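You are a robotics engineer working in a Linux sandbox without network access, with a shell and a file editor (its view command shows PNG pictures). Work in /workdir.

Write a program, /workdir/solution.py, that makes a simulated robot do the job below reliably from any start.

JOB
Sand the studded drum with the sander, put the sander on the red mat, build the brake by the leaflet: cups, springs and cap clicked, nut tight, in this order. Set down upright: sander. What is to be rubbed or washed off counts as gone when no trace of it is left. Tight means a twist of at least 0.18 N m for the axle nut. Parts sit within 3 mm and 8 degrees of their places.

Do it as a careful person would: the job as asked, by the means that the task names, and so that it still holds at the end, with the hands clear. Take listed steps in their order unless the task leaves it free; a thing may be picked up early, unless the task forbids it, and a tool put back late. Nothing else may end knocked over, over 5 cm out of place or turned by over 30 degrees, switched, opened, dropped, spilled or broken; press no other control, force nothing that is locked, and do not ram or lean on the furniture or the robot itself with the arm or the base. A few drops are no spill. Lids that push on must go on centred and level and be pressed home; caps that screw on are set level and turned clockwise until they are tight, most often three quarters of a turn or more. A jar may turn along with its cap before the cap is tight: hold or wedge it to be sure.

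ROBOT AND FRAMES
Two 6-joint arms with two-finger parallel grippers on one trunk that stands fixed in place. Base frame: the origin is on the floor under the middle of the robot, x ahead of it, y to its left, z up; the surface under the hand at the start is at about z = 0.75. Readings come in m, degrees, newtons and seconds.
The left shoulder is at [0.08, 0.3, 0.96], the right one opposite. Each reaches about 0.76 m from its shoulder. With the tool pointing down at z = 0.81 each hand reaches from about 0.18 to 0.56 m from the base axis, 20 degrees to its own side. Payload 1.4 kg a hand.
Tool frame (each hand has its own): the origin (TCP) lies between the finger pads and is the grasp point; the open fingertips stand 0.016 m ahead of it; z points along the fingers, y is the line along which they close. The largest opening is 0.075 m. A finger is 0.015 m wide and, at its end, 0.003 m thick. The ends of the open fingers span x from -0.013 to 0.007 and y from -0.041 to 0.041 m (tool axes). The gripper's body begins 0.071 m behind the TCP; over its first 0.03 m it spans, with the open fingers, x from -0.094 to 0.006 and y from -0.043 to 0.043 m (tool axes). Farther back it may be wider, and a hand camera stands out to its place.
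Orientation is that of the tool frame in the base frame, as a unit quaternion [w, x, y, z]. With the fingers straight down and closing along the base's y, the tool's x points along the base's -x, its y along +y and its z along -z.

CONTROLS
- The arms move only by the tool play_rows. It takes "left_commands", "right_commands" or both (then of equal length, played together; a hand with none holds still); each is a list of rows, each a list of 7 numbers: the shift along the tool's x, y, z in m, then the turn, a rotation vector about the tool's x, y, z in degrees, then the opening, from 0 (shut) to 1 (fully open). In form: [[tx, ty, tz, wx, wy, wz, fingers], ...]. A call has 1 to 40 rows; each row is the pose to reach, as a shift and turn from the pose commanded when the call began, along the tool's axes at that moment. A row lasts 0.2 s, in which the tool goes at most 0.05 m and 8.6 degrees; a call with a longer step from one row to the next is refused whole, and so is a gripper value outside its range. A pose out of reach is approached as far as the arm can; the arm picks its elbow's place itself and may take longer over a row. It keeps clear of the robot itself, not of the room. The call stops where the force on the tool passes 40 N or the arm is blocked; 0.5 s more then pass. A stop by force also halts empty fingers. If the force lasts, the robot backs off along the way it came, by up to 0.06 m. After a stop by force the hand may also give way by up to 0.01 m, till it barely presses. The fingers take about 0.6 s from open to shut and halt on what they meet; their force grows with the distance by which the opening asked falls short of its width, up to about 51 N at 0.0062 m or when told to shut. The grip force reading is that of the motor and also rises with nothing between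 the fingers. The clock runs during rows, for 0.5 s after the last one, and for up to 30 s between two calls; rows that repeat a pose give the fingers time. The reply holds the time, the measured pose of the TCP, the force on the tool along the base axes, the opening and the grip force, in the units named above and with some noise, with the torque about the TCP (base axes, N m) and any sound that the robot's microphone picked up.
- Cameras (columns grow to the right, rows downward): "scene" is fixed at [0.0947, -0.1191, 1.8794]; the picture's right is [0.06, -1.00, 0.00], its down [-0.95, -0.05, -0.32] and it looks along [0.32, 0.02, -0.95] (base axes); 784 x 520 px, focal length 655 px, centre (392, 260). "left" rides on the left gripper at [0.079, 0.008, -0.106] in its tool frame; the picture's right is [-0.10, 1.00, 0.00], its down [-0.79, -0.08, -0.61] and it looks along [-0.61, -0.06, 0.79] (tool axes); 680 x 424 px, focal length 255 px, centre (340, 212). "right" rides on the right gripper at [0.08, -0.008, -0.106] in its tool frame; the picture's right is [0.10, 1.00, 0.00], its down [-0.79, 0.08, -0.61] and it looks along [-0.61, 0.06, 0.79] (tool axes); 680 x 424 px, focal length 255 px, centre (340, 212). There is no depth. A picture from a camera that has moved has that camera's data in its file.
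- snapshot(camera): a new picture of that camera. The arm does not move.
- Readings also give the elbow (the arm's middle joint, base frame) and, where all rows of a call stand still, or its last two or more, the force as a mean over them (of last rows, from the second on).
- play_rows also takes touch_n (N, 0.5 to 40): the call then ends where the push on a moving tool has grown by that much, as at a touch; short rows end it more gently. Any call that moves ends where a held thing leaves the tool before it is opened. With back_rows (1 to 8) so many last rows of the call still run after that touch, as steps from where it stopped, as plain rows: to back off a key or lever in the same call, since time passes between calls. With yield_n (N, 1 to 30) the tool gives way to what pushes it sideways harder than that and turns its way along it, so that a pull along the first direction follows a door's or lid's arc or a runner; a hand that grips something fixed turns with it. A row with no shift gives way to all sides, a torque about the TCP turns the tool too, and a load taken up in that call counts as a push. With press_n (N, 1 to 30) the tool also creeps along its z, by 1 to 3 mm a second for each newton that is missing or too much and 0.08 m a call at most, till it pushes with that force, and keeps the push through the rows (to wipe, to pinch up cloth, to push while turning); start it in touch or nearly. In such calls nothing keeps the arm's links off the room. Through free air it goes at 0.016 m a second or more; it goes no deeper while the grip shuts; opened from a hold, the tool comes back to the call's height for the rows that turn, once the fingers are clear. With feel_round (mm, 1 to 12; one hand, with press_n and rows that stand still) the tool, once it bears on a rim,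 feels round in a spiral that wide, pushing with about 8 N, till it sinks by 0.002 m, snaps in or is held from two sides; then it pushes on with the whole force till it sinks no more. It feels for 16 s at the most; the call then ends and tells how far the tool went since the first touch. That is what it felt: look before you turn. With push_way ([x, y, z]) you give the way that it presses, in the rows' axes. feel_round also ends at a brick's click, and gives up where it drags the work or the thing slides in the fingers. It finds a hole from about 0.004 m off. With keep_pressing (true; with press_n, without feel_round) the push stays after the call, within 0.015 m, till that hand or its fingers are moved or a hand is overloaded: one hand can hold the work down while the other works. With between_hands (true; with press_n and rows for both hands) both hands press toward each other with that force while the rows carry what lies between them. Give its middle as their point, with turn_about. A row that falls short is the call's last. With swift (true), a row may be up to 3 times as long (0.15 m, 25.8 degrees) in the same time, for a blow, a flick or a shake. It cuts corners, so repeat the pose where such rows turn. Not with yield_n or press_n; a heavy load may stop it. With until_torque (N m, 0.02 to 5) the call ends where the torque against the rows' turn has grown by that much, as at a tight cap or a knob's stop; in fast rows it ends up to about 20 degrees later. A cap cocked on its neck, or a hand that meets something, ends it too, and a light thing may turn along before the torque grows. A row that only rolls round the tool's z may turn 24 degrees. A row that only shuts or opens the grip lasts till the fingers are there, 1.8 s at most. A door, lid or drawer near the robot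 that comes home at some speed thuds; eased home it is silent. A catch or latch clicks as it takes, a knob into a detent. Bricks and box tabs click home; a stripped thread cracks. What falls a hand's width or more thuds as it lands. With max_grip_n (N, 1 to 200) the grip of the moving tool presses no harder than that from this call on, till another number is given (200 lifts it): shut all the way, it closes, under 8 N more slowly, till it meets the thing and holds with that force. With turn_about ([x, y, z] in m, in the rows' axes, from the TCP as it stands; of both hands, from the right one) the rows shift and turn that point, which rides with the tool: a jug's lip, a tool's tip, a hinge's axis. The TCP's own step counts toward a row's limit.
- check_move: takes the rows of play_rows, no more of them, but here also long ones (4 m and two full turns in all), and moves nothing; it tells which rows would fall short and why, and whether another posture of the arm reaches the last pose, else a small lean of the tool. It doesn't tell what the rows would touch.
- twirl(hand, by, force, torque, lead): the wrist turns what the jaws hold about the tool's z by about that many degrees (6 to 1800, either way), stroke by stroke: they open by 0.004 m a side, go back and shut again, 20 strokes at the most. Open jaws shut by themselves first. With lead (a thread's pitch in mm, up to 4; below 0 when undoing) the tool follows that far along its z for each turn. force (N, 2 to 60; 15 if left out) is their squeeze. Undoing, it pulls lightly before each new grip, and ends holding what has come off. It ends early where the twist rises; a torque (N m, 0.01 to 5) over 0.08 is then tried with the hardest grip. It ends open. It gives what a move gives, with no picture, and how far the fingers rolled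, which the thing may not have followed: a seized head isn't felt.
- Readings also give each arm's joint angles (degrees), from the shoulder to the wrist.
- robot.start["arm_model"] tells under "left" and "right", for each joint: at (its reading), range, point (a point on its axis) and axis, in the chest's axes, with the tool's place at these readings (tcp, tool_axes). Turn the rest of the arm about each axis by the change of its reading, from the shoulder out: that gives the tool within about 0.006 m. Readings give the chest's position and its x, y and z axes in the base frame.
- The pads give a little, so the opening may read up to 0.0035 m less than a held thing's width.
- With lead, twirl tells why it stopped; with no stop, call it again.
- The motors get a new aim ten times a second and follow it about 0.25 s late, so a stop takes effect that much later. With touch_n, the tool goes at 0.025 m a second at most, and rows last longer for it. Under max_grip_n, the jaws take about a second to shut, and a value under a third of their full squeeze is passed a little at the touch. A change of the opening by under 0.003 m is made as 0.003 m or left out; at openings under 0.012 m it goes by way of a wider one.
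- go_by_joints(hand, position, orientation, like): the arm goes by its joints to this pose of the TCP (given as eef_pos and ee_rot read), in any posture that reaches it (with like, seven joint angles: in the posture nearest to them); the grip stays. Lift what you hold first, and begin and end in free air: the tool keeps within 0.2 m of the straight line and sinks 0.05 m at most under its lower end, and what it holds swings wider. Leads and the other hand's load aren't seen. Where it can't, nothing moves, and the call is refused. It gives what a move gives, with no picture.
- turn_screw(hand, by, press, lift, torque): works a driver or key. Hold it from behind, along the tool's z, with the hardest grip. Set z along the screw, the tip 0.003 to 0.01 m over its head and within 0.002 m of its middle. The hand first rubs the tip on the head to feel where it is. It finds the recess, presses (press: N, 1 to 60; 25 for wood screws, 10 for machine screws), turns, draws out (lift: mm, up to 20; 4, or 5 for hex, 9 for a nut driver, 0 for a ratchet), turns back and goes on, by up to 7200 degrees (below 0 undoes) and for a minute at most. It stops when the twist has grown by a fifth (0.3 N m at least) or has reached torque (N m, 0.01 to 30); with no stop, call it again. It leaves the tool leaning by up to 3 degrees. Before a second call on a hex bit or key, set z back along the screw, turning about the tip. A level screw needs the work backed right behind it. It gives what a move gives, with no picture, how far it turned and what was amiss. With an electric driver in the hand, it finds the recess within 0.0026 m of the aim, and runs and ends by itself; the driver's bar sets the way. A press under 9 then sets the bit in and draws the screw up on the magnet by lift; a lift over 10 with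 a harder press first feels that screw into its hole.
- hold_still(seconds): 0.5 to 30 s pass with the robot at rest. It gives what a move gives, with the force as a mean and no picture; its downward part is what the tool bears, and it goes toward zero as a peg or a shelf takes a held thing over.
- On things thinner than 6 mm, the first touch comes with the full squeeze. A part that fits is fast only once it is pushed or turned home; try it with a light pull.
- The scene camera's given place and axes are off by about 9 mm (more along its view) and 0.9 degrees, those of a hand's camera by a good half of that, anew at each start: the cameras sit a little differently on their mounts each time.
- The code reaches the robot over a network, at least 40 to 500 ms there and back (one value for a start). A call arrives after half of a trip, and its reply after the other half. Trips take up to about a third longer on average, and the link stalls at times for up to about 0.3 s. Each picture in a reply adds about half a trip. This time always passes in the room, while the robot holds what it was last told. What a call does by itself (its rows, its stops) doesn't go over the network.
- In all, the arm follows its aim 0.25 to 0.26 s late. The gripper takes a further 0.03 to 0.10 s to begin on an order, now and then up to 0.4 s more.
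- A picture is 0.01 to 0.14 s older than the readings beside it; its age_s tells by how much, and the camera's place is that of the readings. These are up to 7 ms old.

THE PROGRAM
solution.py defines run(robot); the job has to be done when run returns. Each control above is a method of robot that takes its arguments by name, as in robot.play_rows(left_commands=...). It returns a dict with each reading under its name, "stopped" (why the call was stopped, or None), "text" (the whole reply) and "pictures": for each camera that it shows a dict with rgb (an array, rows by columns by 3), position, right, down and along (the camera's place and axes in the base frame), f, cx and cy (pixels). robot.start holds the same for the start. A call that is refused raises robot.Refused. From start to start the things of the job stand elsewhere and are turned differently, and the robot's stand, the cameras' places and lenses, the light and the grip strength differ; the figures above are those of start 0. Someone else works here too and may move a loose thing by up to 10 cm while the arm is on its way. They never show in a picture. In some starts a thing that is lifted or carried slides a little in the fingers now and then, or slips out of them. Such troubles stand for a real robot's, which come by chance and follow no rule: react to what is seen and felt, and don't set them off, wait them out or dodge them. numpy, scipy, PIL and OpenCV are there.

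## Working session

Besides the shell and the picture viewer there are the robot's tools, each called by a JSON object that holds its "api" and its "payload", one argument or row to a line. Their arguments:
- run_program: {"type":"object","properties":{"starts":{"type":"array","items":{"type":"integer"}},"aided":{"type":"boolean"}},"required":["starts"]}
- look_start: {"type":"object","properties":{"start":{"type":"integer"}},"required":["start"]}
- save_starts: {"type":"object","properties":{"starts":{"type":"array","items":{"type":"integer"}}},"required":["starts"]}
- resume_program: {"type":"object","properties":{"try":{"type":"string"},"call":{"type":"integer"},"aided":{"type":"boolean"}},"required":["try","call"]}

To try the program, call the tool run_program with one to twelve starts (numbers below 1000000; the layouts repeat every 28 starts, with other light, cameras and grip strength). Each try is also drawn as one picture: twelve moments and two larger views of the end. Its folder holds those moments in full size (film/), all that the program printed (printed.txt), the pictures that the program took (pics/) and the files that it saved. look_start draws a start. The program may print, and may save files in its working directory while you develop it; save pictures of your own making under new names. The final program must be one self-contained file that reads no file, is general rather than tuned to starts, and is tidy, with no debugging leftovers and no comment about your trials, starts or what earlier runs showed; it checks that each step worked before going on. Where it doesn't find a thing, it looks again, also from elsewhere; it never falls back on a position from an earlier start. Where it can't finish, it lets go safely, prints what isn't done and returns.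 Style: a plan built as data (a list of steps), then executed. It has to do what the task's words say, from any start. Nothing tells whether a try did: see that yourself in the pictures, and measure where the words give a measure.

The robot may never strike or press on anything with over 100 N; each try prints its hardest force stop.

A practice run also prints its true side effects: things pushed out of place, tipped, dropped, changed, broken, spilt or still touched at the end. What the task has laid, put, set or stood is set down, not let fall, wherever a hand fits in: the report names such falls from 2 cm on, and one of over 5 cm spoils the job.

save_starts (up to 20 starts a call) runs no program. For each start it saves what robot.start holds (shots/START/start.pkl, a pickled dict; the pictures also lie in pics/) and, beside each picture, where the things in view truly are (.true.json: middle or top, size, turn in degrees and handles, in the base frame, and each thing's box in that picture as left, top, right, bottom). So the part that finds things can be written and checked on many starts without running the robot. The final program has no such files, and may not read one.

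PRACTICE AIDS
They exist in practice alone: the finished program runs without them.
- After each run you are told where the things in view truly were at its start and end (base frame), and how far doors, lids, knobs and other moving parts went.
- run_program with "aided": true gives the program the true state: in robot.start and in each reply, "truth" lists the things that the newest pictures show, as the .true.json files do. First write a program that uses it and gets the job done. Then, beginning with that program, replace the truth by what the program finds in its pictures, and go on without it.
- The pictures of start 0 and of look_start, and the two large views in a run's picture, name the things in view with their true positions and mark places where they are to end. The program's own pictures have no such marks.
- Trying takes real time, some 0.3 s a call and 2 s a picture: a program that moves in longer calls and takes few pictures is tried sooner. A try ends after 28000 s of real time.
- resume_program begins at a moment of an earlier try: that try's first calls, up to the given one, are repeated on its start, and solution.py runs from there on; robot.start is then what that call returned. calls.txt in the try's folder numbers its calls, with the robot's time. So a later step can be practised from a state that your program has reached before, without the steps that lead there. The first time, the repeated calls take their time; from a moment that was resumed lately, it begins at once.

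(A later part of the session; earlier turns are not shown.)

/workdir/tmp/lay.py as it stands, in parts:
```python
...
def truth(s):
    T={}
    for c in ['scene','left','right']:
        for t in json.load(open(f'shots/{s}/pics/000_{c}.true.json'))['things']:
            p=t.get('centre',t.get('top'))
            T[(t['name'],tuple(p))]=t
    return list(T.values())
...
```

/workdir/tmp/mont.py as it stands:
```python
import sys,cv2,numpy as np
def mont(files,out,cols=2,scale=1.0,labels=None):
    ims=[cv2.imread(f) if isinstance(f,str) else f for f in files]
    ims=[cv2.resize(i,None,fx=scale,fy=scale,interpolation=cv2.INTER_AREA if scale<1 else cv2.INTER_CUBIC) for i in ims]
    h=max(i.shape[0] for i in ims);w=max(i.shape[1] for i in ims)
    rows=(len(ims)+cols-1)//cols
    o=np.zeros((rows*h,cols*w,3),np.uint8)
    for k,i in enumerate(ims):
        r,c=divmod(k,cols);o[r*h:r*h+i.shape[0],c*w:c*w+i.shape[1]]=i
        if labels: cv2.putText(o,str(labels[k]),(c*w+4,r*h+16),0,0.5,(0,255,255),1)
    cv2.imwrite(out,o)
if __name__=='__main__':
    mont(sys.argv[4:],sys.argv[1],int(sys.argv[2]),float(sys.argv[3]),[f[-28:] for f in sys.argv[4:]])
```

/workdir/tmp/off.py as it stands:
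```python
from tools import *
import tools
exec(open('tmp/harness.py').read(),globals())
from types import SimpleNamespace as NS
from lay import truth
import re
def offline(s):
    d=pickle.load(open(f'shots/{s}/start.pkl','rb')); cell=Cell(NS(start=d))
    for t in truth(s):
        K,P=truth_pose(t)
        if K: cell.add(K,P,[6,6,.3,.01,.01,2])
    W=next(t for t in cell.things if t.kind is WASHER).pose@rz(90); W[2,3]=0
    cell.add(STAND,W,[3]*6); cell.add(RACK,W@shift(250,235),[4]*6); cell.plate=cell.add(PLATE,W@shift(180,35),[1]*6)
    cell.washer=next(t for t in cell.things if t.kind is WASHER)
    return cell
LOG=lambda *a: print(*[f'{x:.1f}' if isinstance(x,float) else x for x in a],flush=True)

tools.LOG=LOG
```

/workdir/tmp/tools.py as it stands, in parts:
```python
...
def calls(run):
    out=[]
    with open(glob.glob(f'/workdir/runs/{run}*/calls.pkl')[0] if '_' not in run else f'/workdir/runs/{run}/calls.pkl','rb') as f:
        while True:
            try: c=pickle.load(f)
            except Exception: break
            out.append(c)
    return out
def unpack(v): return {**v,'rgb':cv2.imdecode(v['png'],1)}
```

View /workdir/tmp/m1.png

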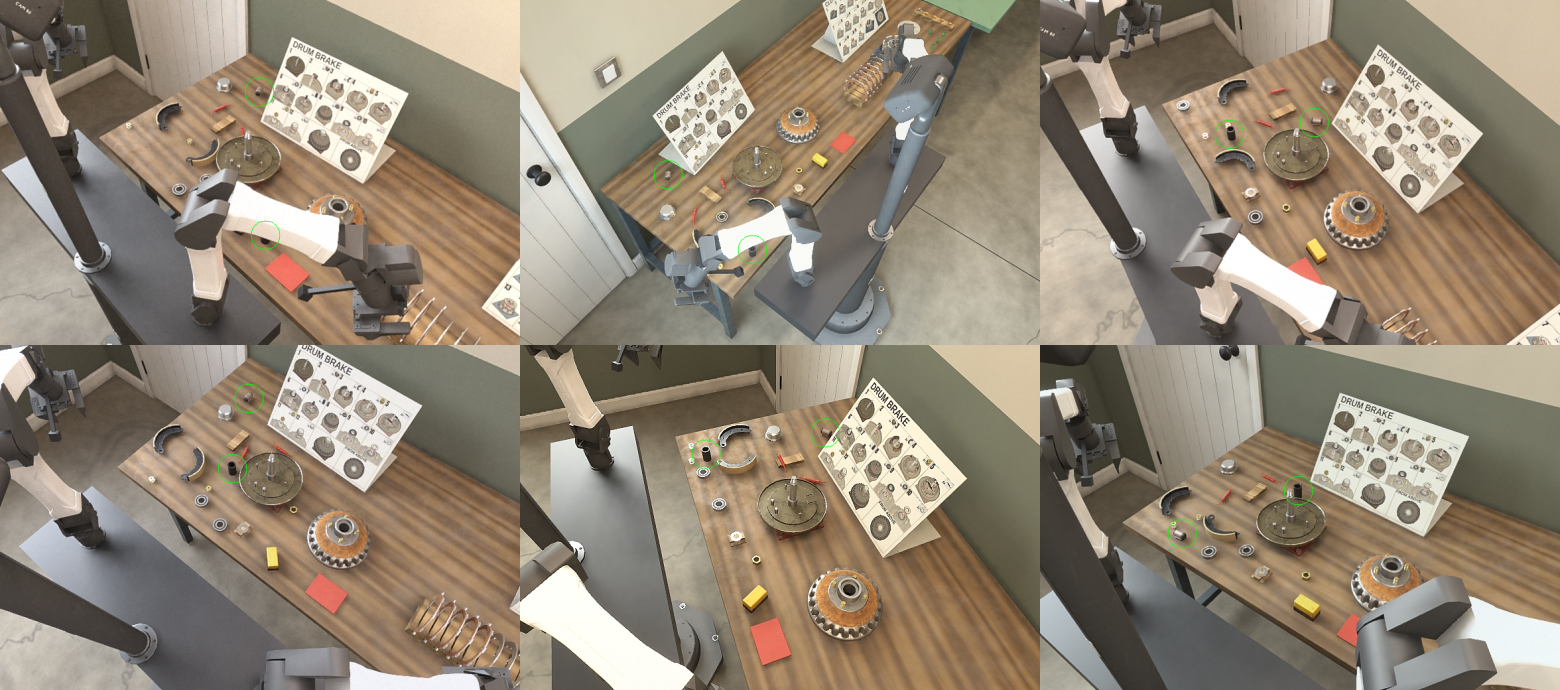

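```bash
cd /workdir && cat tmp/feas.py tmp/dry.py tmp/lay.py; cat src/n_drum.py
```

```text
from off import *
Z=SHOE_WEB
R24=spins(24)
SEQ=[(CYLINDER,[shift(POCKET,0,DECK)@rz(a) for a in (90,-90)]),(RIGHT_SHOE,[shift(z=Z)]),(LEFT_SHOE,[shift(z=Z)]),
 *[(CUP,shift(HOLD_DOWN[0],s*HOLD_DOWN[1],Z+1.8)@R24) for s in (-1,1)],
 *[(SPRING,[shift(s*37,0,Z+7.8)@rz(a) for a in (90,-90)]) for s in (1,-1)],
]
quiet=len(sys.argv)>2
for s in eval(sys.argv[1]):
    cell=offline(s); P=cell.plate; o=[]; t0=time.time()
    for K,goals in SEQ:
        th=next((t for t in cell.things if t.kind is K and t.holder is None),None)
        if th is None: continue
        msg=[]
        if quiet: tools.LOG=lambda *a: msg.extend(a)
        t=time.time()
        try: leg=route(cell,th,P.pose@np.array(goals)); r=f'{msg[2]:.0f}'+"'"*((len(msg)-6)//2) if quiet else ''
        except Failed as e: r='FAIL'
        if not quiet: print('    ',r,round(time.time()-t,1))
        o.append(K.name[:3]+':'+r); th.put(goals[0],[1]*6,P)
    print(s,*o,round(time.time()-t0),flush=True)
"""dry run: python tmp/dry.py [start]  (runs solution.py with ideal arms, no pictures)"""
import sys,os,pickle,numpy as np,time
from types import SimpleNamespace as NS
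sys.path.insert(0,'/workdir/tmp')
def load(path='/workdir/solution.py'):
    import types; M=types.ModuleType('sol'); sys.modules['sol']=M; G=M.__dict__; exec(compile(open(path).read(),path,'exec'),G)
    n=G['_DBG']; G['TRUTH']=False; n['count']=0
    G['LOG']=lambda *a: print(f"[{n['count']}]",*[f'{x:.1f}' if isinstance(x,float) else x.round(1) if isinstance(x,np.ndarray) else x for x in a],flush=True)
    G['save_state']=lambda *a: None
    def rest(h,aim):
        q=aim-h.ahead-h.bias; q0=getattr(h,'_q',None); q=h.joints.copy() if q0 is None else q0
        for _ in range(30): q=aim-h.ahead-h.bias+h.burden(q)/G['STIFFNESS']
        h.joints=q; h.terms=h.error_terms(q,h.slack); h.aim=aim; h.reply={'heard':'snap','clock':0,'stopped':None}
    def play(h,aims,jaws=None,**o):
        n['count']+=1
        if jaws is not None:
            h.jaws=float(np.clip(jaws,0,75)); fr=sys._getframe(1).f_locals
            h.opening=getattr(fr['grasp'],'width',9.2)-1 if jaws==0 and 'grasp' in fr else h.jaws
        rest(h,aims[-1])
    def jump(h,aim): n['count']+=1; rest(h,aim)
    G['Hand'].play=play; G['Hand'].read=lambda h,r,way=(): G['Gripper'].read(h,r,way) if 'left_opening' in r else None; G['Hand'].sync=lambda h: None; G['Hand'].jump=jump; G['Hand'].snapshot=G['Watcher'].snapshot=lambda h: None
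    def look(cell,*a,**k): n['count']+=1; return True
    G['Cell'].look=look
    G['start_dev']=lambda r: r
    return G
if __name__=='__main__':
    G=load(); s=int(sys.argv[1]) if len(sys.argv)>1 else 24
    G['run'](NS(truth=[],hold_still=lambda **k: {},start=pickle.load(open(f'/workdir/shots/{s}/start.pkl','rb'))))
import json,glob,sys
def truth(s):
    T={}
    for c in ['scene','left','right']:
        for t in json.load(open(f'shots/{s}/pics/000_{c}.true.json'))['things']:
            p=t.get('centre',t.get('top'))
            T[(t['name'],tuple(p))]=t
    return list(T.values())
if __name__=='__main__':
    import collections
    by=collections.defaultdict(list)
    for s in range(40):
        for t in truth(s): by[t['name']].append((s,t))
    for n,l in by.items():
        print(n,len(l),l[0][1]['size'],set(tuple(t['size']) for s,t in l), set(k for s,t in l for k in t))
        print('   ',' '.join(f"{s}:({t.get('centre',t.get('top'))[0]*1000:.0f},{t.get('centre',t.get('top'))[1]*1000:.0f},{t.get('centre',t.get('top'))[2]*1000-750:.0f}|{t['yaw']:.0f},{t.get('tilt')})" for s,t in l if s<28))


# ---------------------------------------------------------------------------------------------
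# The drum is too heavy for one hand. It is slid to where both reach it and carried by two studs.
# ---------------------------------------------------------------------------------------------

STUD_GRASPS = np.array([rz(45) @ shift(STUD) @ rz(180 + skew) @ pinch(68.5, pitch, 12)
                        for skew in (0, -10, 10, -20, 20) for pitch in (42, 48, 54, 61, 66)])
STUD_COSTS = np.repeat([0, 0.05, 0.05, 0.2, 0.2], 5)
BOTH_GRASPS = spins(2)[:, None] @ STUD_GRASPS
CARRY_HEIGHT, DRUM_RADIUS, BORE_FOOT, STUD_GRIP = SPINDLE_TOP + 16, 94.0, 41.0, 76.0
PAYLOAD, TRIM_RANGE = 13.7, np.array([10, 10, 0, 4, 4, 0])


def carry_plan(cell, drum, places, costs):
    """The best of some places to lift the drum from, with each hand's grasp and the pose to seat it in."""
    rooms = [cell.room(hand, [drum]) for hand in cell.hands]
    seats = cell.plate.pose @ shift(z=DRUM_FOOT) @ spins(36)

    def strains(poses):
        high = poses.copy()
        high[:, 2, 3] = CARRY_HEIGHT
        return np.stack([strain(room.joints(np.stack([poses, high])[:, :, None] @ grasps)).max(0) + STUD_COSTS
                         for room, grasps in zip(rooms, BOTH_GRASPS)], 1)

    picks, ends = strains(places), strains(seats)
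    bounds, checked = costs + picks.min(2).sum(1), np.zeros(len(places), bool)
    while bounds.min() < np.inf:
        k = bounds.argmin()
        for room, grasps, own in zip(rooms, BOTH_GRASPS, picks[k]) if not checked[k] else ():
            tools = places[k] @ grasps
            gaps = np.minimum(room.free(tools, 20), room.free(backed(tools, 45), 20))
            own += np.where(gaps > 6, np.clip(1 - gaps / 20, 0, 1), np.inf)
        both = picks[k] + ends
        turned = np.abs(wrap(angle_of(*seats[:, :2, 0].T) - heading(places[k, :3, 0]))) / 200
        totals = both.min(2).sum(1) + turned
        if checked[k]:
            LOG("carry plan", bounds[k], apply(inv(cell.plate.pose), places[k, :3, 3]), heading(places[k, :3, 0]), both[totals.argmin()].argmin(1), totals.argmin() * 10)
            return places[k], BOTH_GRASPS[[0, 1], both[totals.argmin()].argmin(1)], seats[totals.argmin()]
        bounds[k], checked[k] = costs[k] + totals.min(), True
    return None


def in_the_way(cell, drum, goals):
    """For each other thing, how near it comes to the drum on its straight way to each of some spots."""
    start = drum.pose[:2, 3]
    gaps = {}
    for thing in cell.things:
        if thing is not drum and not thing.holder:
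            points = apply(thing.pose, thing.kind.points[::len(thing.kind.points) // 400 + 1])[:, :2] - start
            ways = goals - start
            shares = np.clip(ways @ points.T / np.maximum(np.square(ways).sum(1, keepdims=True), 1), 0, 1)
            gaps[thing] = np.linalg.norm(points - shares[..., None] * ways[:, None], axis=2).min(1) - DRUM_RADIUS
    return gaps


def lifting_place(cell, drum):
    """Where to slide the drum to; small things that lie in the way count against a spot."""
    spots = apply(cell.plate.pose, np.mgrid[-170:41:15, -260:-99:15, 0:1].reshape(3, -1).T)[:, :2]
    costs = np.linalg.norm(spots - drum.pose[:2, 3], axis=1) / 400
    for thing, gaps in in_the_way(cell, drum, spots).items():
        movable = thing.kind in (NUT, BEARING, CAP)
        costs += np.where(gaps > min(10, gaps.max() - 2), np.clip(1 - gaps / 25, 0, 1) / 2, 1.5 if movable else np.inf)
    spots, costs = spots[costs < np.inf], costs[costs < np.inf]
    turns = np.arange(-45, 315, 10)
    places = np.array([shift(*spot) @ rz(heading(drum.pose[:3, 0]) + turns) for spot in spots]).reshape(-1, 4, 4)
    plan = carry_plan(cell, drum, places, np.add.outer(costs, np.abs(wrap(turns, 90)) / 90).ravel())
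    if plan is None:
        raise Failed("there is no place where both hands can lift the drum")
    return plan[0] @ rz(-90 * round(heading((inv(drum.pose) @ plan[0])[:3, 0]) / 90))


def slide_drum(cell, drum, goal):
    """Draws the drum along the bench by its hub."""
    pairs = [(hand, grasp) for hand in cell.hands for grasp in DRUM.grasps]
    holds = Holds({hand: cell.room(hand, [drum]) for hand in cell.hands}, pairs, np.stack([drum.pose, goal])[:, None] @ DRUM.turns,
                  DRUM.spare, [grasp.cost for _, grasp in pairs])
    for turned, pair in zip(*np.unravel_index(holds.costs.sum(0).argsort(None)[:80], holds.costs.shape[1:])):
        hand, grasp = pairs[pair]
        if holds.costs[:, turned, pair].sum() < np.inf and holds.rooms[hand].free(holds.tools[:, turned, pair], 70).min() > 6:
            break
    else:
        raise Failed("no hand can slide the drum")
    goal = goal @ DRUM.turns[turned]
    grip(cell, drum, Leg(hand, grasp, drum.pose @ DRUM.turns[turned], goal, True))
    force, hand.bears = 6.0, GRIP_POINT
    for _ in range(40):
        before, rest = drum.pose, pose_step(inv(drum.pose) @ goal) * [1, 1, 0, 0, 0, 1]
        distance = np.linalg.norm(rest[:2])
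        LOG("slide", force, rest, hand.force, TT(drum))
        if distance < 6 and abs(rest[5]) < 5:
            break
        level = shift(*before[:2, 3]) @ rz(heading(before[:3, 0]))
        hand.push = force * level[:3, :3] @ rest[:3] / max(distance, 8)
        step = step_pose(np.r_[rest[:3] * min(1, 15 / distance), 0, 0, np.clip(rest[5], -10, 10)])
        if hand.jump(hand.lead([hand.joints_for(tool_for(hand, level @ step))])[0]):
            break
        moved = np.linalg.norm(pose_step(inv(before) @ drum.pose))
        force = min(force + np.clip((8 - moved) / 5, -1, 1), 13)
    hand.push = np.zeros(3)
    hand.jump(hand.joints.copy())
    let_go(hand, DRUM.spare)
    drum.put(shift(*drum.pose[:2, 3]) @ rz(heading(drum.pose[:3, 0])), RESTING)
    hand.go(cell.room(hand).clear_of(hand.pose, 50), 12)
    cell.look(hand, [drum], 16)


class Yoke:
    """Both hands as one holder of the drum."""

    def __init__(self, cell, drum):
        self.cell, self.drum, self.hands, self.trim = cell, drum, cell.hands, np.zeros(6)
        self.holds = [inv(drum.pose) @ hand.pose for hand in cell.hands]

    def frame(self, x):
        poses, motions = zip(*(hand.frame(x) for hand in self.hands))
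        points = [apply(pose, GRIP_POINT) for pose in poses]
        moves = [motion[:3].T + np.cross(np.radians(motion[3:].T), point) for motion, point in zip(motions, points)]
        middle, span = (points[0] + points[1]) / 2, points[0] - points[1]
        axis, up = unit(span), unit(np.cross(span, poses[1][:3, 1] - poses[0][:3, 1]))
        pose = shift(*middle)
        pose[:3, :3] = np.c_[axis, np.cross(up, axis), up]
        spin = (np.degrees(np.cross(span, moves[0] - moves[1])) / (span @ span)
                + np.outer(axis @ (motions[0][3:] + motions[1][3:]), axis) / 2)
        return pose, np.c_[(moves[0] + moves[1]) / 2 - np.cross(np.radians(spin), middle), spin].T

    def step(self, goal, calm=True):
        """The hands, in turn, take the aims that bring the drum to a pose; calm: it is left to come to rest."""
        middle = shift(*apply(goal, [0, 0, STUD_GRIP]))
        command, now = middle @ step_pose(self.trim) @ inv(middle) @ goal, self.drum.pose
        for hand, hold in zip(self.hands, self.holds):
            way, target = hand.joints_for(goal @ hold) - hand.joints_for(now @ hold), hand.joints_for(command @ hold)
            hand.ahead = np.clip(0.4 * hand.ahead + 2 * way, -FRICTION, FRICTION)
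            trouble = hand.jump(target + hand.ahead - hand.burden(target) / STIFFNESS)
            self.cell.other(hand).read(hand.reply)
            if trouble or hand.opening < STUD_WIDTH / 2:
                raise Failed(f"the {hand.side} hand lost the drum")
        if calm:
            reply = self.cell.robot.hold_still(seconds=0.5)
            for hand in self.hands:
                hand.read(reply)
        LOG("y", *[p.round(1) for p in [pose_step(inv(self.cell.plate.pose) @ x) for x in (goal, self.drum.pose)]], *[(round(float(h.weight), 1), h.force.round().astype(int).tolist(), int(h.joints[2])) for h in self.hands], TT(self.drum))

    def learn(self, goal, gain=0.5):
        """Corrects the hands' shares of the weight, and the trim, by how far the drum hangs from a pose."""
        middle, pose = shift(*apply(goal, [0, 0, STUD_GRIP])), self.drum.pose
        miss = pose_step(inv(middle) @ goal @ inv(pose) @ middle)
        self.trim = np.clip(self.trim + gain * miss * [1, 1, 0, 1, 1, 0], -TRIM_RANGE, TRIM_RANGE)
        for hand, hold in zip(self.hands, self.holds):
            low = apply(goal @ hold, GRIP_POINT)[2] - apply(pose @ hold, GRIP_POINT)[2]
            hand.weight = min(hand.weight + np.clip(0.08 * gain * low, -1.5, 1.5), PAYLOAD)

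    def go(self, goal, pace=25.0):
        start = self.drum.pose
        count = int(np.ceil(row_count(start, goal, pace)))
        for k in range(1, count + 1):
            pose = between(start, goal, k / count)
            self.step(pose, k == count)
            self.learn(pose, 0.25)

    def settle(self, goal, tolerance, tries):
        """Tolerances: sideways at the drum's bore, in height, and of its tilt. Tells whether they were met."""
        for attempt in range(tries + 1):
            miss = pose_step(inv(goal @ shift(z=BORE_FOOT)) @ self.drum.pose @ shift(z=BORE_FOOT))
            met = np.less([np.hypot(*miss[:2]), abs(miss[2]), np.hypot(*miss[3:5])], tolerance).all()
            if met or attempt == tries:
                return met
            self.learn(goal)
            self.step(goal)

    def look(self):
        self.drum.loosen([0.3, 0.3, 0.3, 0.3, 0.5, 0.3])
        for camera in *self.hands, self.cell.watcher:
            self.cell.look(camera, [self.drum])

    def bear(self, weights):
        """Takes up the drum's weight, or gives it over to what is under the drum."""
        pose = self.drum.pose
        for weight in weights:
            for hand in self.hands:
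                hand.weight, hand.push = weight, np.zeros(3)
            self.step(pose, False)


class Lowering(Insertion):
    """The insertion of the drum, which hangs in the yoke."""

    def at(self, height, aside=(0, 0)):
        return self.cell.plate.pose @ shift(*aside, height) @ self.goal

    def look(self):
        self.hand.look()

    def hover(self, height, aside, tolerance, tries):
        self.hand.settle(self.at(height, aside), (*tolerance, 1.0), tries)

    def approach(self):
        yoke, top = self.hand, CARRY_HEIGHT - DRUM_FOOT
        yoke.go(shift(z=CARRY_HEIGHT - self.thing.pose[2, 3]) @ self.thing.pose)
        yoke.settle(shift(z=CARRY_HEIGHT - self.thing.pose[2, 3]) @ self.thing.pose, (10, 6, 3), 4)
        yoke.go(self.at(top))
        for height, tolerance in ((top, 5), (top - 42, 3), (self.seat.entry + 18, 1.5)):
            yoke.go(self.at(height))
            self.look()
            self.hover(height, (0, 0), (tolerance, 4), 6)
        return np.eye(2) / 2.5

    def rise(self, height, aside):
        for hand in self.cell.hands:
            hand.push = np.zeros(3)
        self.hand.step(self.at(height, aside))

    def sink(self, aside, force=3.0, step=8.0):
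        before = self.off[2]
        for hand in self.cell.hands:
            hand.push = -(force - 2) / 2 * UP
        self.hand.step(self.at(max(before - step, -2), aside))
        return before - self.off[2]


def take_drum(cell, drum, place, grasps):
    drum.base = drum.base @ inv(drum.pose) @ place
    for hand, grasp in zip(cell.hands, grasps):
        cell.travel(hand, backed(drum.pose @ grasp, 45), 40)
        if not cell.look(hand, [drum], 24):
            raise Failed("the drum is not where it was")
        hand.go(backed(drum.pose @ grasp, 26), 12, STUD_WIDTH + 10)
        cell.look(hand, [drum])
        hand.settle(backed(drum.pose @ grasp, 24), GRIP_POINT, (1.5, 3), 4)
        hand.go(drum.pose @ grasp, 6)
        hand.settle(drum.pose @ grasp, GRIP_POINT, (1.5, 1.2))
        hand.play([hand.aim], 0)
        LOG("stud", pose_step(inv(drum.pose @ grasp) @ hand.pose), hand.opening)
        hand.stays, hand.bears = True, GRIP_POINT
        if not -5 < hand.opening - STUD_WIDTH < 3:
            raise Failed("a stud of the drum is not in the hand")
    yoke = Yoke(cell, drum)
    cell.hands[0].read(cell.hands[1].reply)
    drum.put(inv(yoke.frame(cell.belief.mean)[0]) @ drum.pose, [1, 1, 1, 0.5, 1, 1], yoke)
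    yoke.look()
    return yoke


def leave_drum(cell, drum, pose, holder, sigma):
    """Both hands let go of the studs and draw back."""
    for hand in cell.hands:
        hand.weight, hand.push = 0.0, np.zeros(3)
        hand.jump(hand.joints.copy())
    for hand in cell.hands:
        hand.play([hand.aim], STUD_WIDTH + 10)
    drum.put(pose, sigma, holder)
    for hand in cell.hands:
        hand.stays = False
        hand.go(cell.room(hand).clear_of(hand.pose, 45), 12)
    for hand in cell.hands:
        cell.look(hand, [drum])
        cell.park(hand)
```

```bash
cd /workdir && cat tmp/off.py; cat src/m_sand.py src/o_nut.py tmp/run11.py tmp/run12.py; tmp/e <<'E'
from lay import truth
import numpy as np
for s in range(28):
    T=truth(s)+(truth(s+28) if s<12 else []); W=[t for t in T if t['name']=='axle washer'][0]
    print(s,[(round(t.get('centre',t.get('top'))[0]*1000),round(t.get('centre',t.get('top'))[1]*1000),t['yaw']) for t in T if t['name']=='brake leaflet'][:1],end=' ')
print(set(t['name'] for s in range(28) for t in truth(s)))
E
```

```text
from tools import *
import tools
exec(open('tmp/harness.py').read(),globals())
from types import SimpleNamespace as NS
from lay import truth
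import re
def offline(s):
    d=pickle.load(open(f'shots/{s}/start.pkl','rb')); cell=Cell(NS(start=d))
    for t in truth(s):
        K,P=truth_pose(t)
        if K: cell.add(K,P,[6,6,.3,.01,.01,2])
    W=next(t for t in cell.things if t.kind is WASHER).pose@rz(90); W[2,3]=0
    cell.add(STAND,W,[3]*6); cell.add(RACK,W@shift(250,235),[4]*6); cell.plate=cell.add(PLATE,W@shift(180,35),[1]*6)
    cell.washer=next(t for t in cell.things if t.kind is WASHER)
    return cell
LOG=lambda *a: print(*[f'{x:.1f}' if isinstance(x,float) else x for x in a],flush=True)

tools.LOG=LOG


# ---------------------------------------------------------------------------------------------
# Sanding: the drum's cone is rubbed eighth by eighth, with the pad as flat as the arm allows.
# ---------------------------------------------------------------------------------------------

CONE_MIDDLE = np.insert(CONE.mean(0), 1, 0)
CONE_DOWN = unit(np.insert(CONE[0] - CONE[1], 1, 0))
CONE_NORMAL = np.cross(CONE_DOWN, [0, 1, 0])
EIGHTHS = 22.5 + 45 * np.arange(8)
PAD = np.c_[box(-30, 30, -16, 16), np.zeros(4)]
RUB_FORCE, RUB_DRAG, STROKES = 7.0, 0.25, 18


def rubbing(drum, attitudes, angle, lift=0.0):
    """Poses of the sander, in some attitudes, whose pad touches the middle of the cone at an angle."""
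    place = drum.pose @ rz(angle)
    normal, corners = place[:3, :3] @ CONE_NORMAL, apply(attitudes, PAD)
    heights = corners @ normal
    heights -= heights.min(-1, keepdims=True)
    weights = np.exp(-heights / 2)
    weights /= weights.sum(-1, keepdims=True)
    contact = (weights[..., None] * (corners - heights[..., None] * normal)).sum(-2)
    poses = attitudes.copy()
    poses[..., :3, 3] = apply(place, CONE_MIDDLE) + lift * normal - contact
    return poses


def rubbing_attitude(cell, hand, drum, angle):
    """The attitude of the held sander in which its pad lies flattest on the cone at an angle."""
    room, grasp = cell.room(hand), inv(hand.held.pose) @ hand.pose
    pitch, swing, roll = np.mgrid[0:66:6, -40:41:10, -90:91:15].reshape(3, -1)
    attitudes = rz(heading(drum.pose[:3, 3] - shoulder(hand.side))) @ ry(180 - pitch) @ rx(swing) @ rz(roll) @ inv(grasp)
    attitudes[:, :3, 3] = 0
    tools = np.stack([rubbing(drum, attitudes, angle + aside, lift) @ grasp for aside, lift in ((-16, 7), (16, 7), (0, 25))], 1)
    slants = np.degrees(np.arccos(attitudes[:, :3, 2] @ (drum.pose @ rz(angle))[:3, :3] @ CONE_NORMAL))
    costs = strain(room.joints(tools)).max(1) + slants / 25
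    for k in np.argsort(costs)[:400]:
        if costs[k] < np.inf and room.free(tools[k], hand.opening).min() > 2.5:
            LOG("rub", angle, slants[k], pitch[k], swing[k], roll[k])
            return attitudes[k]
    raise Failed("a part of the drum is out of the sander's reach")


def rub(cell, hand, drum, angle):
    sander, attitude = hand.held, rubbing_attitude(cell, hand, drum, angle)

    def at(aside, lift=0.0):
        return tool_for(hand, rubbing(drum, attitude, angle + aside, lift))

    cell.travel(hand, at(0, 25))
    cell.look(hand, [sander, drum])
    place, aims = (drum.pose @ rz(angle))[:3, :3], hand.lead(hand.line(at(0, 2), 8))
    hand.bears = apply(inv(hand.pose) @ sander.pose, [0, 0, 0])
    for stroke, aside in itertools.product(range(STROKES), (-5, 4, 13, 14)):
        way = (-1) ** stroke
        hand.push = RUB_FORCE * place @ (np.array([0, way * RUB_DRAG, 0]) - CONE_NORMAL)
        aims += hand.lead([hand.joints_for(at(way * aside))])
    hand.push = np.zeros(3)
    trouble = hand.play(aims + hand.lead([hand.joints_for(at(0, lift)) for lift in (0, 10, 25)]))
    LOG("rubbed", trouble, TT(drum))
    hand.sync()


def rustiness(cell, drum):
    """For each eighth of the cone, how much more orange it is than the drum's bare top."""
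    for hand in cell.hands:
        cell.park(hand)
    picture = cell.watcher.snapshot()
    cell.look(cell.watcher, [drum], 16, picture)
    pose = inv(cell.watcher.eye) @ drum.pose

    def orange(points):
        red, _, blue = np.moveaxis(picture.sample(picture.project(apply(pose, points))), -1, 0)
        return np.median(np.log((red + 5) / (blue + 5)), axis=-1)

    slant = CONE_MIDDLE + np.outer([-7, -3, 1, 5], CONE_DOWN)
    patches = apply(rz(np.add.outer(EIGHTHS, np.linspace(-15, 15, 9))), slant).reshape(8, -1, 3)
    return orange(patches) - orange(np.c_[ring(41, 40), np.full(40, 66)][None])


# ---------------------------------------------------------------------------------------------
# The nut is run down in strokes: the leaning hand swings round the spindle like a spanner.
# ---------------------------------------------------------------------------------------------

NUT_START, NUT_SEAT, SPANNER_FLOOR, SPANNER_OPENING, STROKE = 151.0, 142.0, 145.5, 36.0, 60.0
SNUG, TIGHT = 0.09, 0.25   # N m, beyond what it takes to run the nut down


def spanner_plan(cell, nut):
    """The hand that turns the nut, and its pose on the plate at the start of a stroke."""
    yaws, plans = np.arange(0, 360, 5), []
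    for hand, pitch in itertools.product(cell.hands, PITCHES):
        room, poses = cell.room(hand, [nut]), rz(yaws) @ pinch(SPANNER_FLOOR, pitch)
        tools = cell.plate.pose @ poses
        costs = np.maximum(strain(room.joints(tools)), strain(room.joints(shift(z=10) @ tools)))
        reached = costs < np.inf
        costs[reached] += np.where(room.arm_gap(tools[reached], room.joints(tools[reached])) > 8, 0, np.inf)
        worst = np.max([np.roll(costs, k) for k in range(-1, int(STROKE / 5) + 2)], 0)
        plans.append((worst.min(), hand, poses[worst.argmin()]))
    cost, hand, start = min(plans, key=lambda plan: plan[0])
    if cost == np.inf:
        raise Failed("no hand can turn the nut")
    LOG("spanner", cost, hand.side, lean(start), heading(start[:3, 2]))
    return hand, start


def tighten(cell, nut):
    hand, start = spanner_plan(cell, nut)

    def at(angle):
        return cell.plate.pose @ rz(-angle) @ start

    def angle_at(pose):
        return wrap(heading(at(0)[:3, 1]) - heading(pose[:3, 1]))

    def swing(last, pace, rest=0, **options):
        angles = np.linspace(angle_at(hand.pose), last, int(abs(last - angle_at(hand.pose)) / pace) + 2)
        return hand.follow([hand.joints_for(at(angle)) for angle in [*angles[1:], *[last] * rest]], **options)

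    def twist():
        return hand.torque[2] - (np.median(running) if len(running) > 4 else 0.1)

    running, snug, firm = [], False, 0
    cell.travel(hand, cell.room(hand).clear_of(at(0), 25), SPANNER_OPENING)
    for stroke in range(50):
        if stroke % 6 == 0:
            nut.loosen([0, 0, 1.5, 0, 0, 4])
            cell.look(hand, [*cell.marks, nut])
        if stroke == 0:
            hand.go(at(0), 8)
        first = (angle_at(nut.pose) + 5) % STROKE - 5
        swing(first, ROW_TURN)
        hand.settle(at(first), GRIP_POINT, (2.5, 3), 2)
        hand.play([hand.aim], 0)
        if not -4 < hand.opening - NUT.grasps[0].width < 4:
            raise Failed("the nut is not in the hand")
        before = angle_at(hand.pose)
        while angle_at(hand.pose) < STROKE - 6:
            last = angle_at(hand.pose)
            stopped = swing(min(last + 11, STROKE) if snug else STROKE, 6, 4 if snug else 1, until_torque=0.6)
            LOG("turn", stroke, hand.opening, angle_at(hand.pose), hand.torque[2] * 10, twist() * 10, (stopped or "")[:60], (inv(cell.plate.pose) @ nut.pose)[2, 3])
            snug = snug or bool(stopped) or twist() > SNUG
            firm += twist() > TIGHT or angle_at(hand.pose) < last + 1
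            tight = firm >= 2 or twist() > 1.7 * TIGHT
            if tight:
                break
            hand.sync()
        running += [hand.torque[2]] * (not snug)
        nut.base = nut.base @ rz(before - angle_at(hand.pose))
        let_go(hand, SPANNER_OPENING - hand.opening)
        if tight:
            break
    hand.go(cell.room(hand).clear_of(hand.pose, 30), 12)
    hand.sync()
    nut.loosen([0, 0, 1.5, 0, 0, 4])
    cell.look(hand, [*cell.marks, nut])
    if not tight or (inv(cell.plate.pose) @ nut.pose)[2, 3] > NUT_SEAT + 2.5:
        raise Failed("the nut is not tight")
def gbj(h,aim):
    h.aim=aim; h.synced=False; pose=forward(h.side,aim); qq=np.roll(Rotation.from_matrix(pose[:3,:3]).as_quat(),1)
    r=h.robot.go_by_joints(hand=h.side,position=((pose[:3,3]+BENCH)/1000).tolist(),orientation=qq.tolist(),like=np.insert(aim,2,0).tolist()); h.read(r); h.reply=r; return r['stopped']
def run(robot):
    cell=resume(robot,'024',21); real=cell.robot.__class__.__name__=='Rec'
    try:
        S=first(cell,SANDER); D=first(cell,DRUM); M=first(cell,MAT); h=cell.hands[1]; az=heading(D.pose[:3,3]-shoulder('right'))
        def views():
            for dy,pi,di in ((0,5,190),(35,25,170),(-35,25,170),(0,40,150)):
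                g=tool_pose([0,0,0],az+dy,pi); g[:3,3]=D.pose[:3,3]+[0,0,55]-g[:3,:3]@[-10,0,di]; g=cell.room(h).raised(g,0); cell.travel(h,g); cell.look(h,[D],30)
        views()
        if real: LOG(rustiness(cell,D).round(2).tolist())
        leg=fetch(cell,S,D.pose@shift(0,0,100)@rz(az+np.array([0,90,180,270])-heading(D.pose[:3,0]))); h=leg.hand
        for k,a in enumerate(EIGHTHS):
            rub(cell,h,D,a)
            if real and k in (3,7): LOG(rustiness(cell,D).round(2).tolist())
        leg=fetch(cell,S,M.pose@shift(z=5)@spins(24)); set_down(cell,h,leg.target); save_state(cell,'sanded'); views()
        gr=DRUM.grasps[3]; src=min(D.pose@DRUM.turns,key=lambda p:cell.room(h).bounds((p@gr.pose)[None],70)[0])
        hand=h; D.base=D.base@inv(D.pose)@src; cell.travel(h,backed(D.pose@gr.pose,50),70); cell.look(h,[D],20); h.go(D.pose@gr.pose,8); h.settle(D.pose@gr.pose,GRIP_POINT); h.play([h.aim],0); LOG(h.opening)
        q=h.joints.copy(); p0=h.pose[:3,3].copy(); t=np.cross(UP,unit((p0-shoulder('right'))*[1,1,0])); h.bears=GRIP_POINT
        for f in range(0,16,2) if real else []:
            h.push=-f*t; tr=gbj(h,q-h.burden(q)/STIFFNESS); LOG(f,(tr or '')[:30],h.force,h.aim-h.joints,(h.pose[:3,3]-p0)@t,TT(D))
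            if abs(h.joints[0]-q[0])>.8 or tr: break
    except Exception: LOG(_tb.format_exc()[-700:])
def run(robot):
    cell=resume(robot,'046',503)
    try:
        y=cell.yoke; D=y.drum; P=cell.plate
        g=D.pose.copy(); st=Yoke.step
        def step(s,*a):
            st(s,*a)
            if D.pose[2,3]>5 and D.pose[2,3]<110:
                D.loosen([0.5,.5,.5,.5,.5,.5])
                for h in cell.hands: cell.look(h,[D])
                LOG('rel',*[pose_step(hold@inv(h.pose)@D.pose@inv(hold)@hold)[3:] for h,hold in zip(y.hands,y.holds)],*[apply(inv(D.pose)@h.pose,GRIP_POINT) for h in y.hands])
        Yoke.step=step
        for w in (5,9,11):
            for h in cell.hands: h.weight=w
            y.step(g,False)
        y.settle(shift(z=25)@g,(8,6,2),10)
        I=Lowering(cell,D,SEATS['drum'],inv(P.pose)@cell.seat)
        I.enter(); save_state(cell,'entered'); I.slide(); save_state(cell,'down')
    except Exception: LOG(_tb.format_exc()[-200:])
0 [] 1 [] 2 [] 3 [] 4 [] 5 [] 6 [] 7 [] 8 [] 9 [] 10 [] 11 [] 12 [] 13 [] 14 [] 15 [] 16 [] 17 [] 18 [] 19 [] 20 [] 21 [] 22 [] 23 [] 24 [] 25 [] 26 [] 27 [] {'relined shoe', 'return spring', 'axle washer', 'hold-down cup', 'sander', 'red mat', 'spacer tube', 'axle nut', 'cork-lined disc', 'studded drum', 'wheel cylinder', 'dust cap', 'wheel bearing'}
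```

```bash
cd /workdir && for s in 4 22; do grep -v '   T' runs/057_start$s/log.txt | cut -c1-70 | head -30 | paste - - ; done; cat tmp/ov.py; grep -c BAD runs/057_start*/log.txt
```

```text
[14] look l plate:0.61/687 f0.82 s2.6 	[16] look l plate:0.64/679 f0.82 s2.1 
[18] look l plate:0.62/681 f0.81 s1.5 	[20] look l plate:0.69/307 f0.76 s1.6 
[22] look l plate:0.64/744 f0.81 s1.8 	[24] look l plate:0.65/802 f0.81 s1.9 
[26] look l plate:0.71/802 f0.82 s1.8 	[28] look l plate:0.71/803 f0.82 s1.6 
[30] look l plate:0.70/803 f0.80 s1.3 	[33] look r plate:0.44/3 f0.83 s2.4 
[35] look r plate:0.26/399 f0.82 s4.8 BAD	[37] look r plate:0.19/802 f0.78 s4.2 BAD
[39] look r plate:0.26/285 f0.83 s1.8 BAD	[41] look r plate:0.32/120 f0.83 s1.2 BAD
[43] look r plate:0.32/94 f0.80 s1.4 BAD	[45] look s plate:0.71/805 f0.71 s2.1 
[45] saved surveyed 45	
[14] look l plate:0.66/701 f0.82 s2.1 	[16] look l plate:0.62/674 f0.81 s2.8 
[18] look l plate:0.63/672 f0.78 s0.9 	[20] look l plate:0.60/676 f0.82 s1.2 
[22] look l plate:0.61/692 f0.79 s2.0 	[24] look l plate:0.63/381 f0.68 s1.6 
[26] look l plate:0.79/46 f0.76 s0.8 	[28] look l plate:0.66/357 f0.81 s1.4 
[30] look l plate:0.67/792 f0.81 s2.2 	[32] look l plate:0.66/714 f0.79 s2.0 
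[35] look r plate:0.25/656 f0.33 s4.4 BAD	[37] look r plate:0.22/796 f0.38 s4.8 BAD
[39] look r plate:0.23/355 f0.35 s2.5 BAD	[41] look r plate:0.00/0 f0.40 s2.4 BAD
[43] look r plate:0.00/0 f0.27 s2.2 BAD	[45] look r plate:0.00/0 f0.35 s2.2 BAD
[47] look s plate:0.66/803 f0.66 s1.6 	[47] saved surveyed 47
import sys
from tools import *
def ov(run,ns=None,cols=4,size=300,which=-1,margin=25,out='tmp/m1.png',dots=True):
    C=calls(run); ims=[]; last=None
    for name,kw,r in C:
        if name=='snapshot': last=r
        if name=='overlay' and (ns is None or kw['n'] in ns):
            im=unpack(last['pictures'][kw['side']])['rgb'][...,::-1]; px=kw['px']
            k=[i for i,n in enumerate(kw['names']) if n!='plate' and len(px[i])] or [0]
            a=px[k[0]] if len(px[k[0]]) else np.array([[340,212.]]); a=a.clip(0,[680,424]); c=(a.min(0)+a.max(0))/2; r=np.ptp(a,axis=0).max()/2+margin; z=size/(2*r)
            M=np.array([[-1/z,0,c[0]+r],[0,-1/z,c[1]+r]]); o=cv2.warpAffine(im.copy(),M,(size,size),flags=cv2.INTER_CUBIC|cv2.WARP_INVERSE_MAP)
            o=(255*(o/255.)**.8).astype(np.uint8)
            for i,p in enumerate(px if dots else []):
                for q in p: cv2.circle(o,tuple(((c+r-q)*z*16).round().astype(int).tolist()),9,[(0,255,0),(255,0,255),(255,255,0),(0,200,255)][i%4],-1,cv2.LINE_AA,4)
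            cv2.putText(o,str(kw['n'])+('' if kw['good'] else ' BAD'),(3,14),0,.5,(0,255,255),1); ims.append(o)
    mont(ims,out,min(cols,len(ims)))
if __name__=='__main__':
    run=sys.argv[1] if sys.argv[1]!='-' else sorted(os.listdir('runs'))[-1]
    ov(run,[int(x) for x in sys.argv[2].split(',')] if len(sys.argv)>2 else None,**eval('dict('+(sys.argv[3] if len(sys.argv)>3 else '')+')'))
runs/057_start1/log.txt:0
runs/057_start10/log.txt:0
runs/057_start13/log.txt:0
runs/057_start16/log.txt:0
runs/057_start19/log.txt:0
runs/057_start22/log.txt:6
runs/057_start25/log.txt:0
runs/057_start26/log.txt:0
runs/057_start4/log.txt:5
runs/057_start5/log.txt:0
runs/057_start8/log.txt:0
runs/057_start9/log.txt:0
```

```bash
cd /workdir && tmp/e <<'E'
from tools import *
ims=[]
for run,ns in (('057_start4',(33,35,37)),('057_start22',(35,37,39))):
    last=None
    for name,kw,r in calls(run):
        if name=='snapshot': last=r
        if name=='overlay' and kw['n'] in ns:
            im=np.ascontiguousarray(unpack(last['pictures'][kw['side']])['rgb'][...,::-1])
            for q in kw['px'][0]: cv2.circle(im,tuple(q.round().astype(int).tolist()),1,(0,255,0),-1)
            ims.append(cv2.resize(im[::-1,::-1],(476,297),interpolation=cv2.INTER_AREA))
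cv2.imwrite('tmp/m1.png',np.vstack([np.hstack(ims[:3]),np.hstack(ims[3:])]))
E
```

```text
(no output)
```

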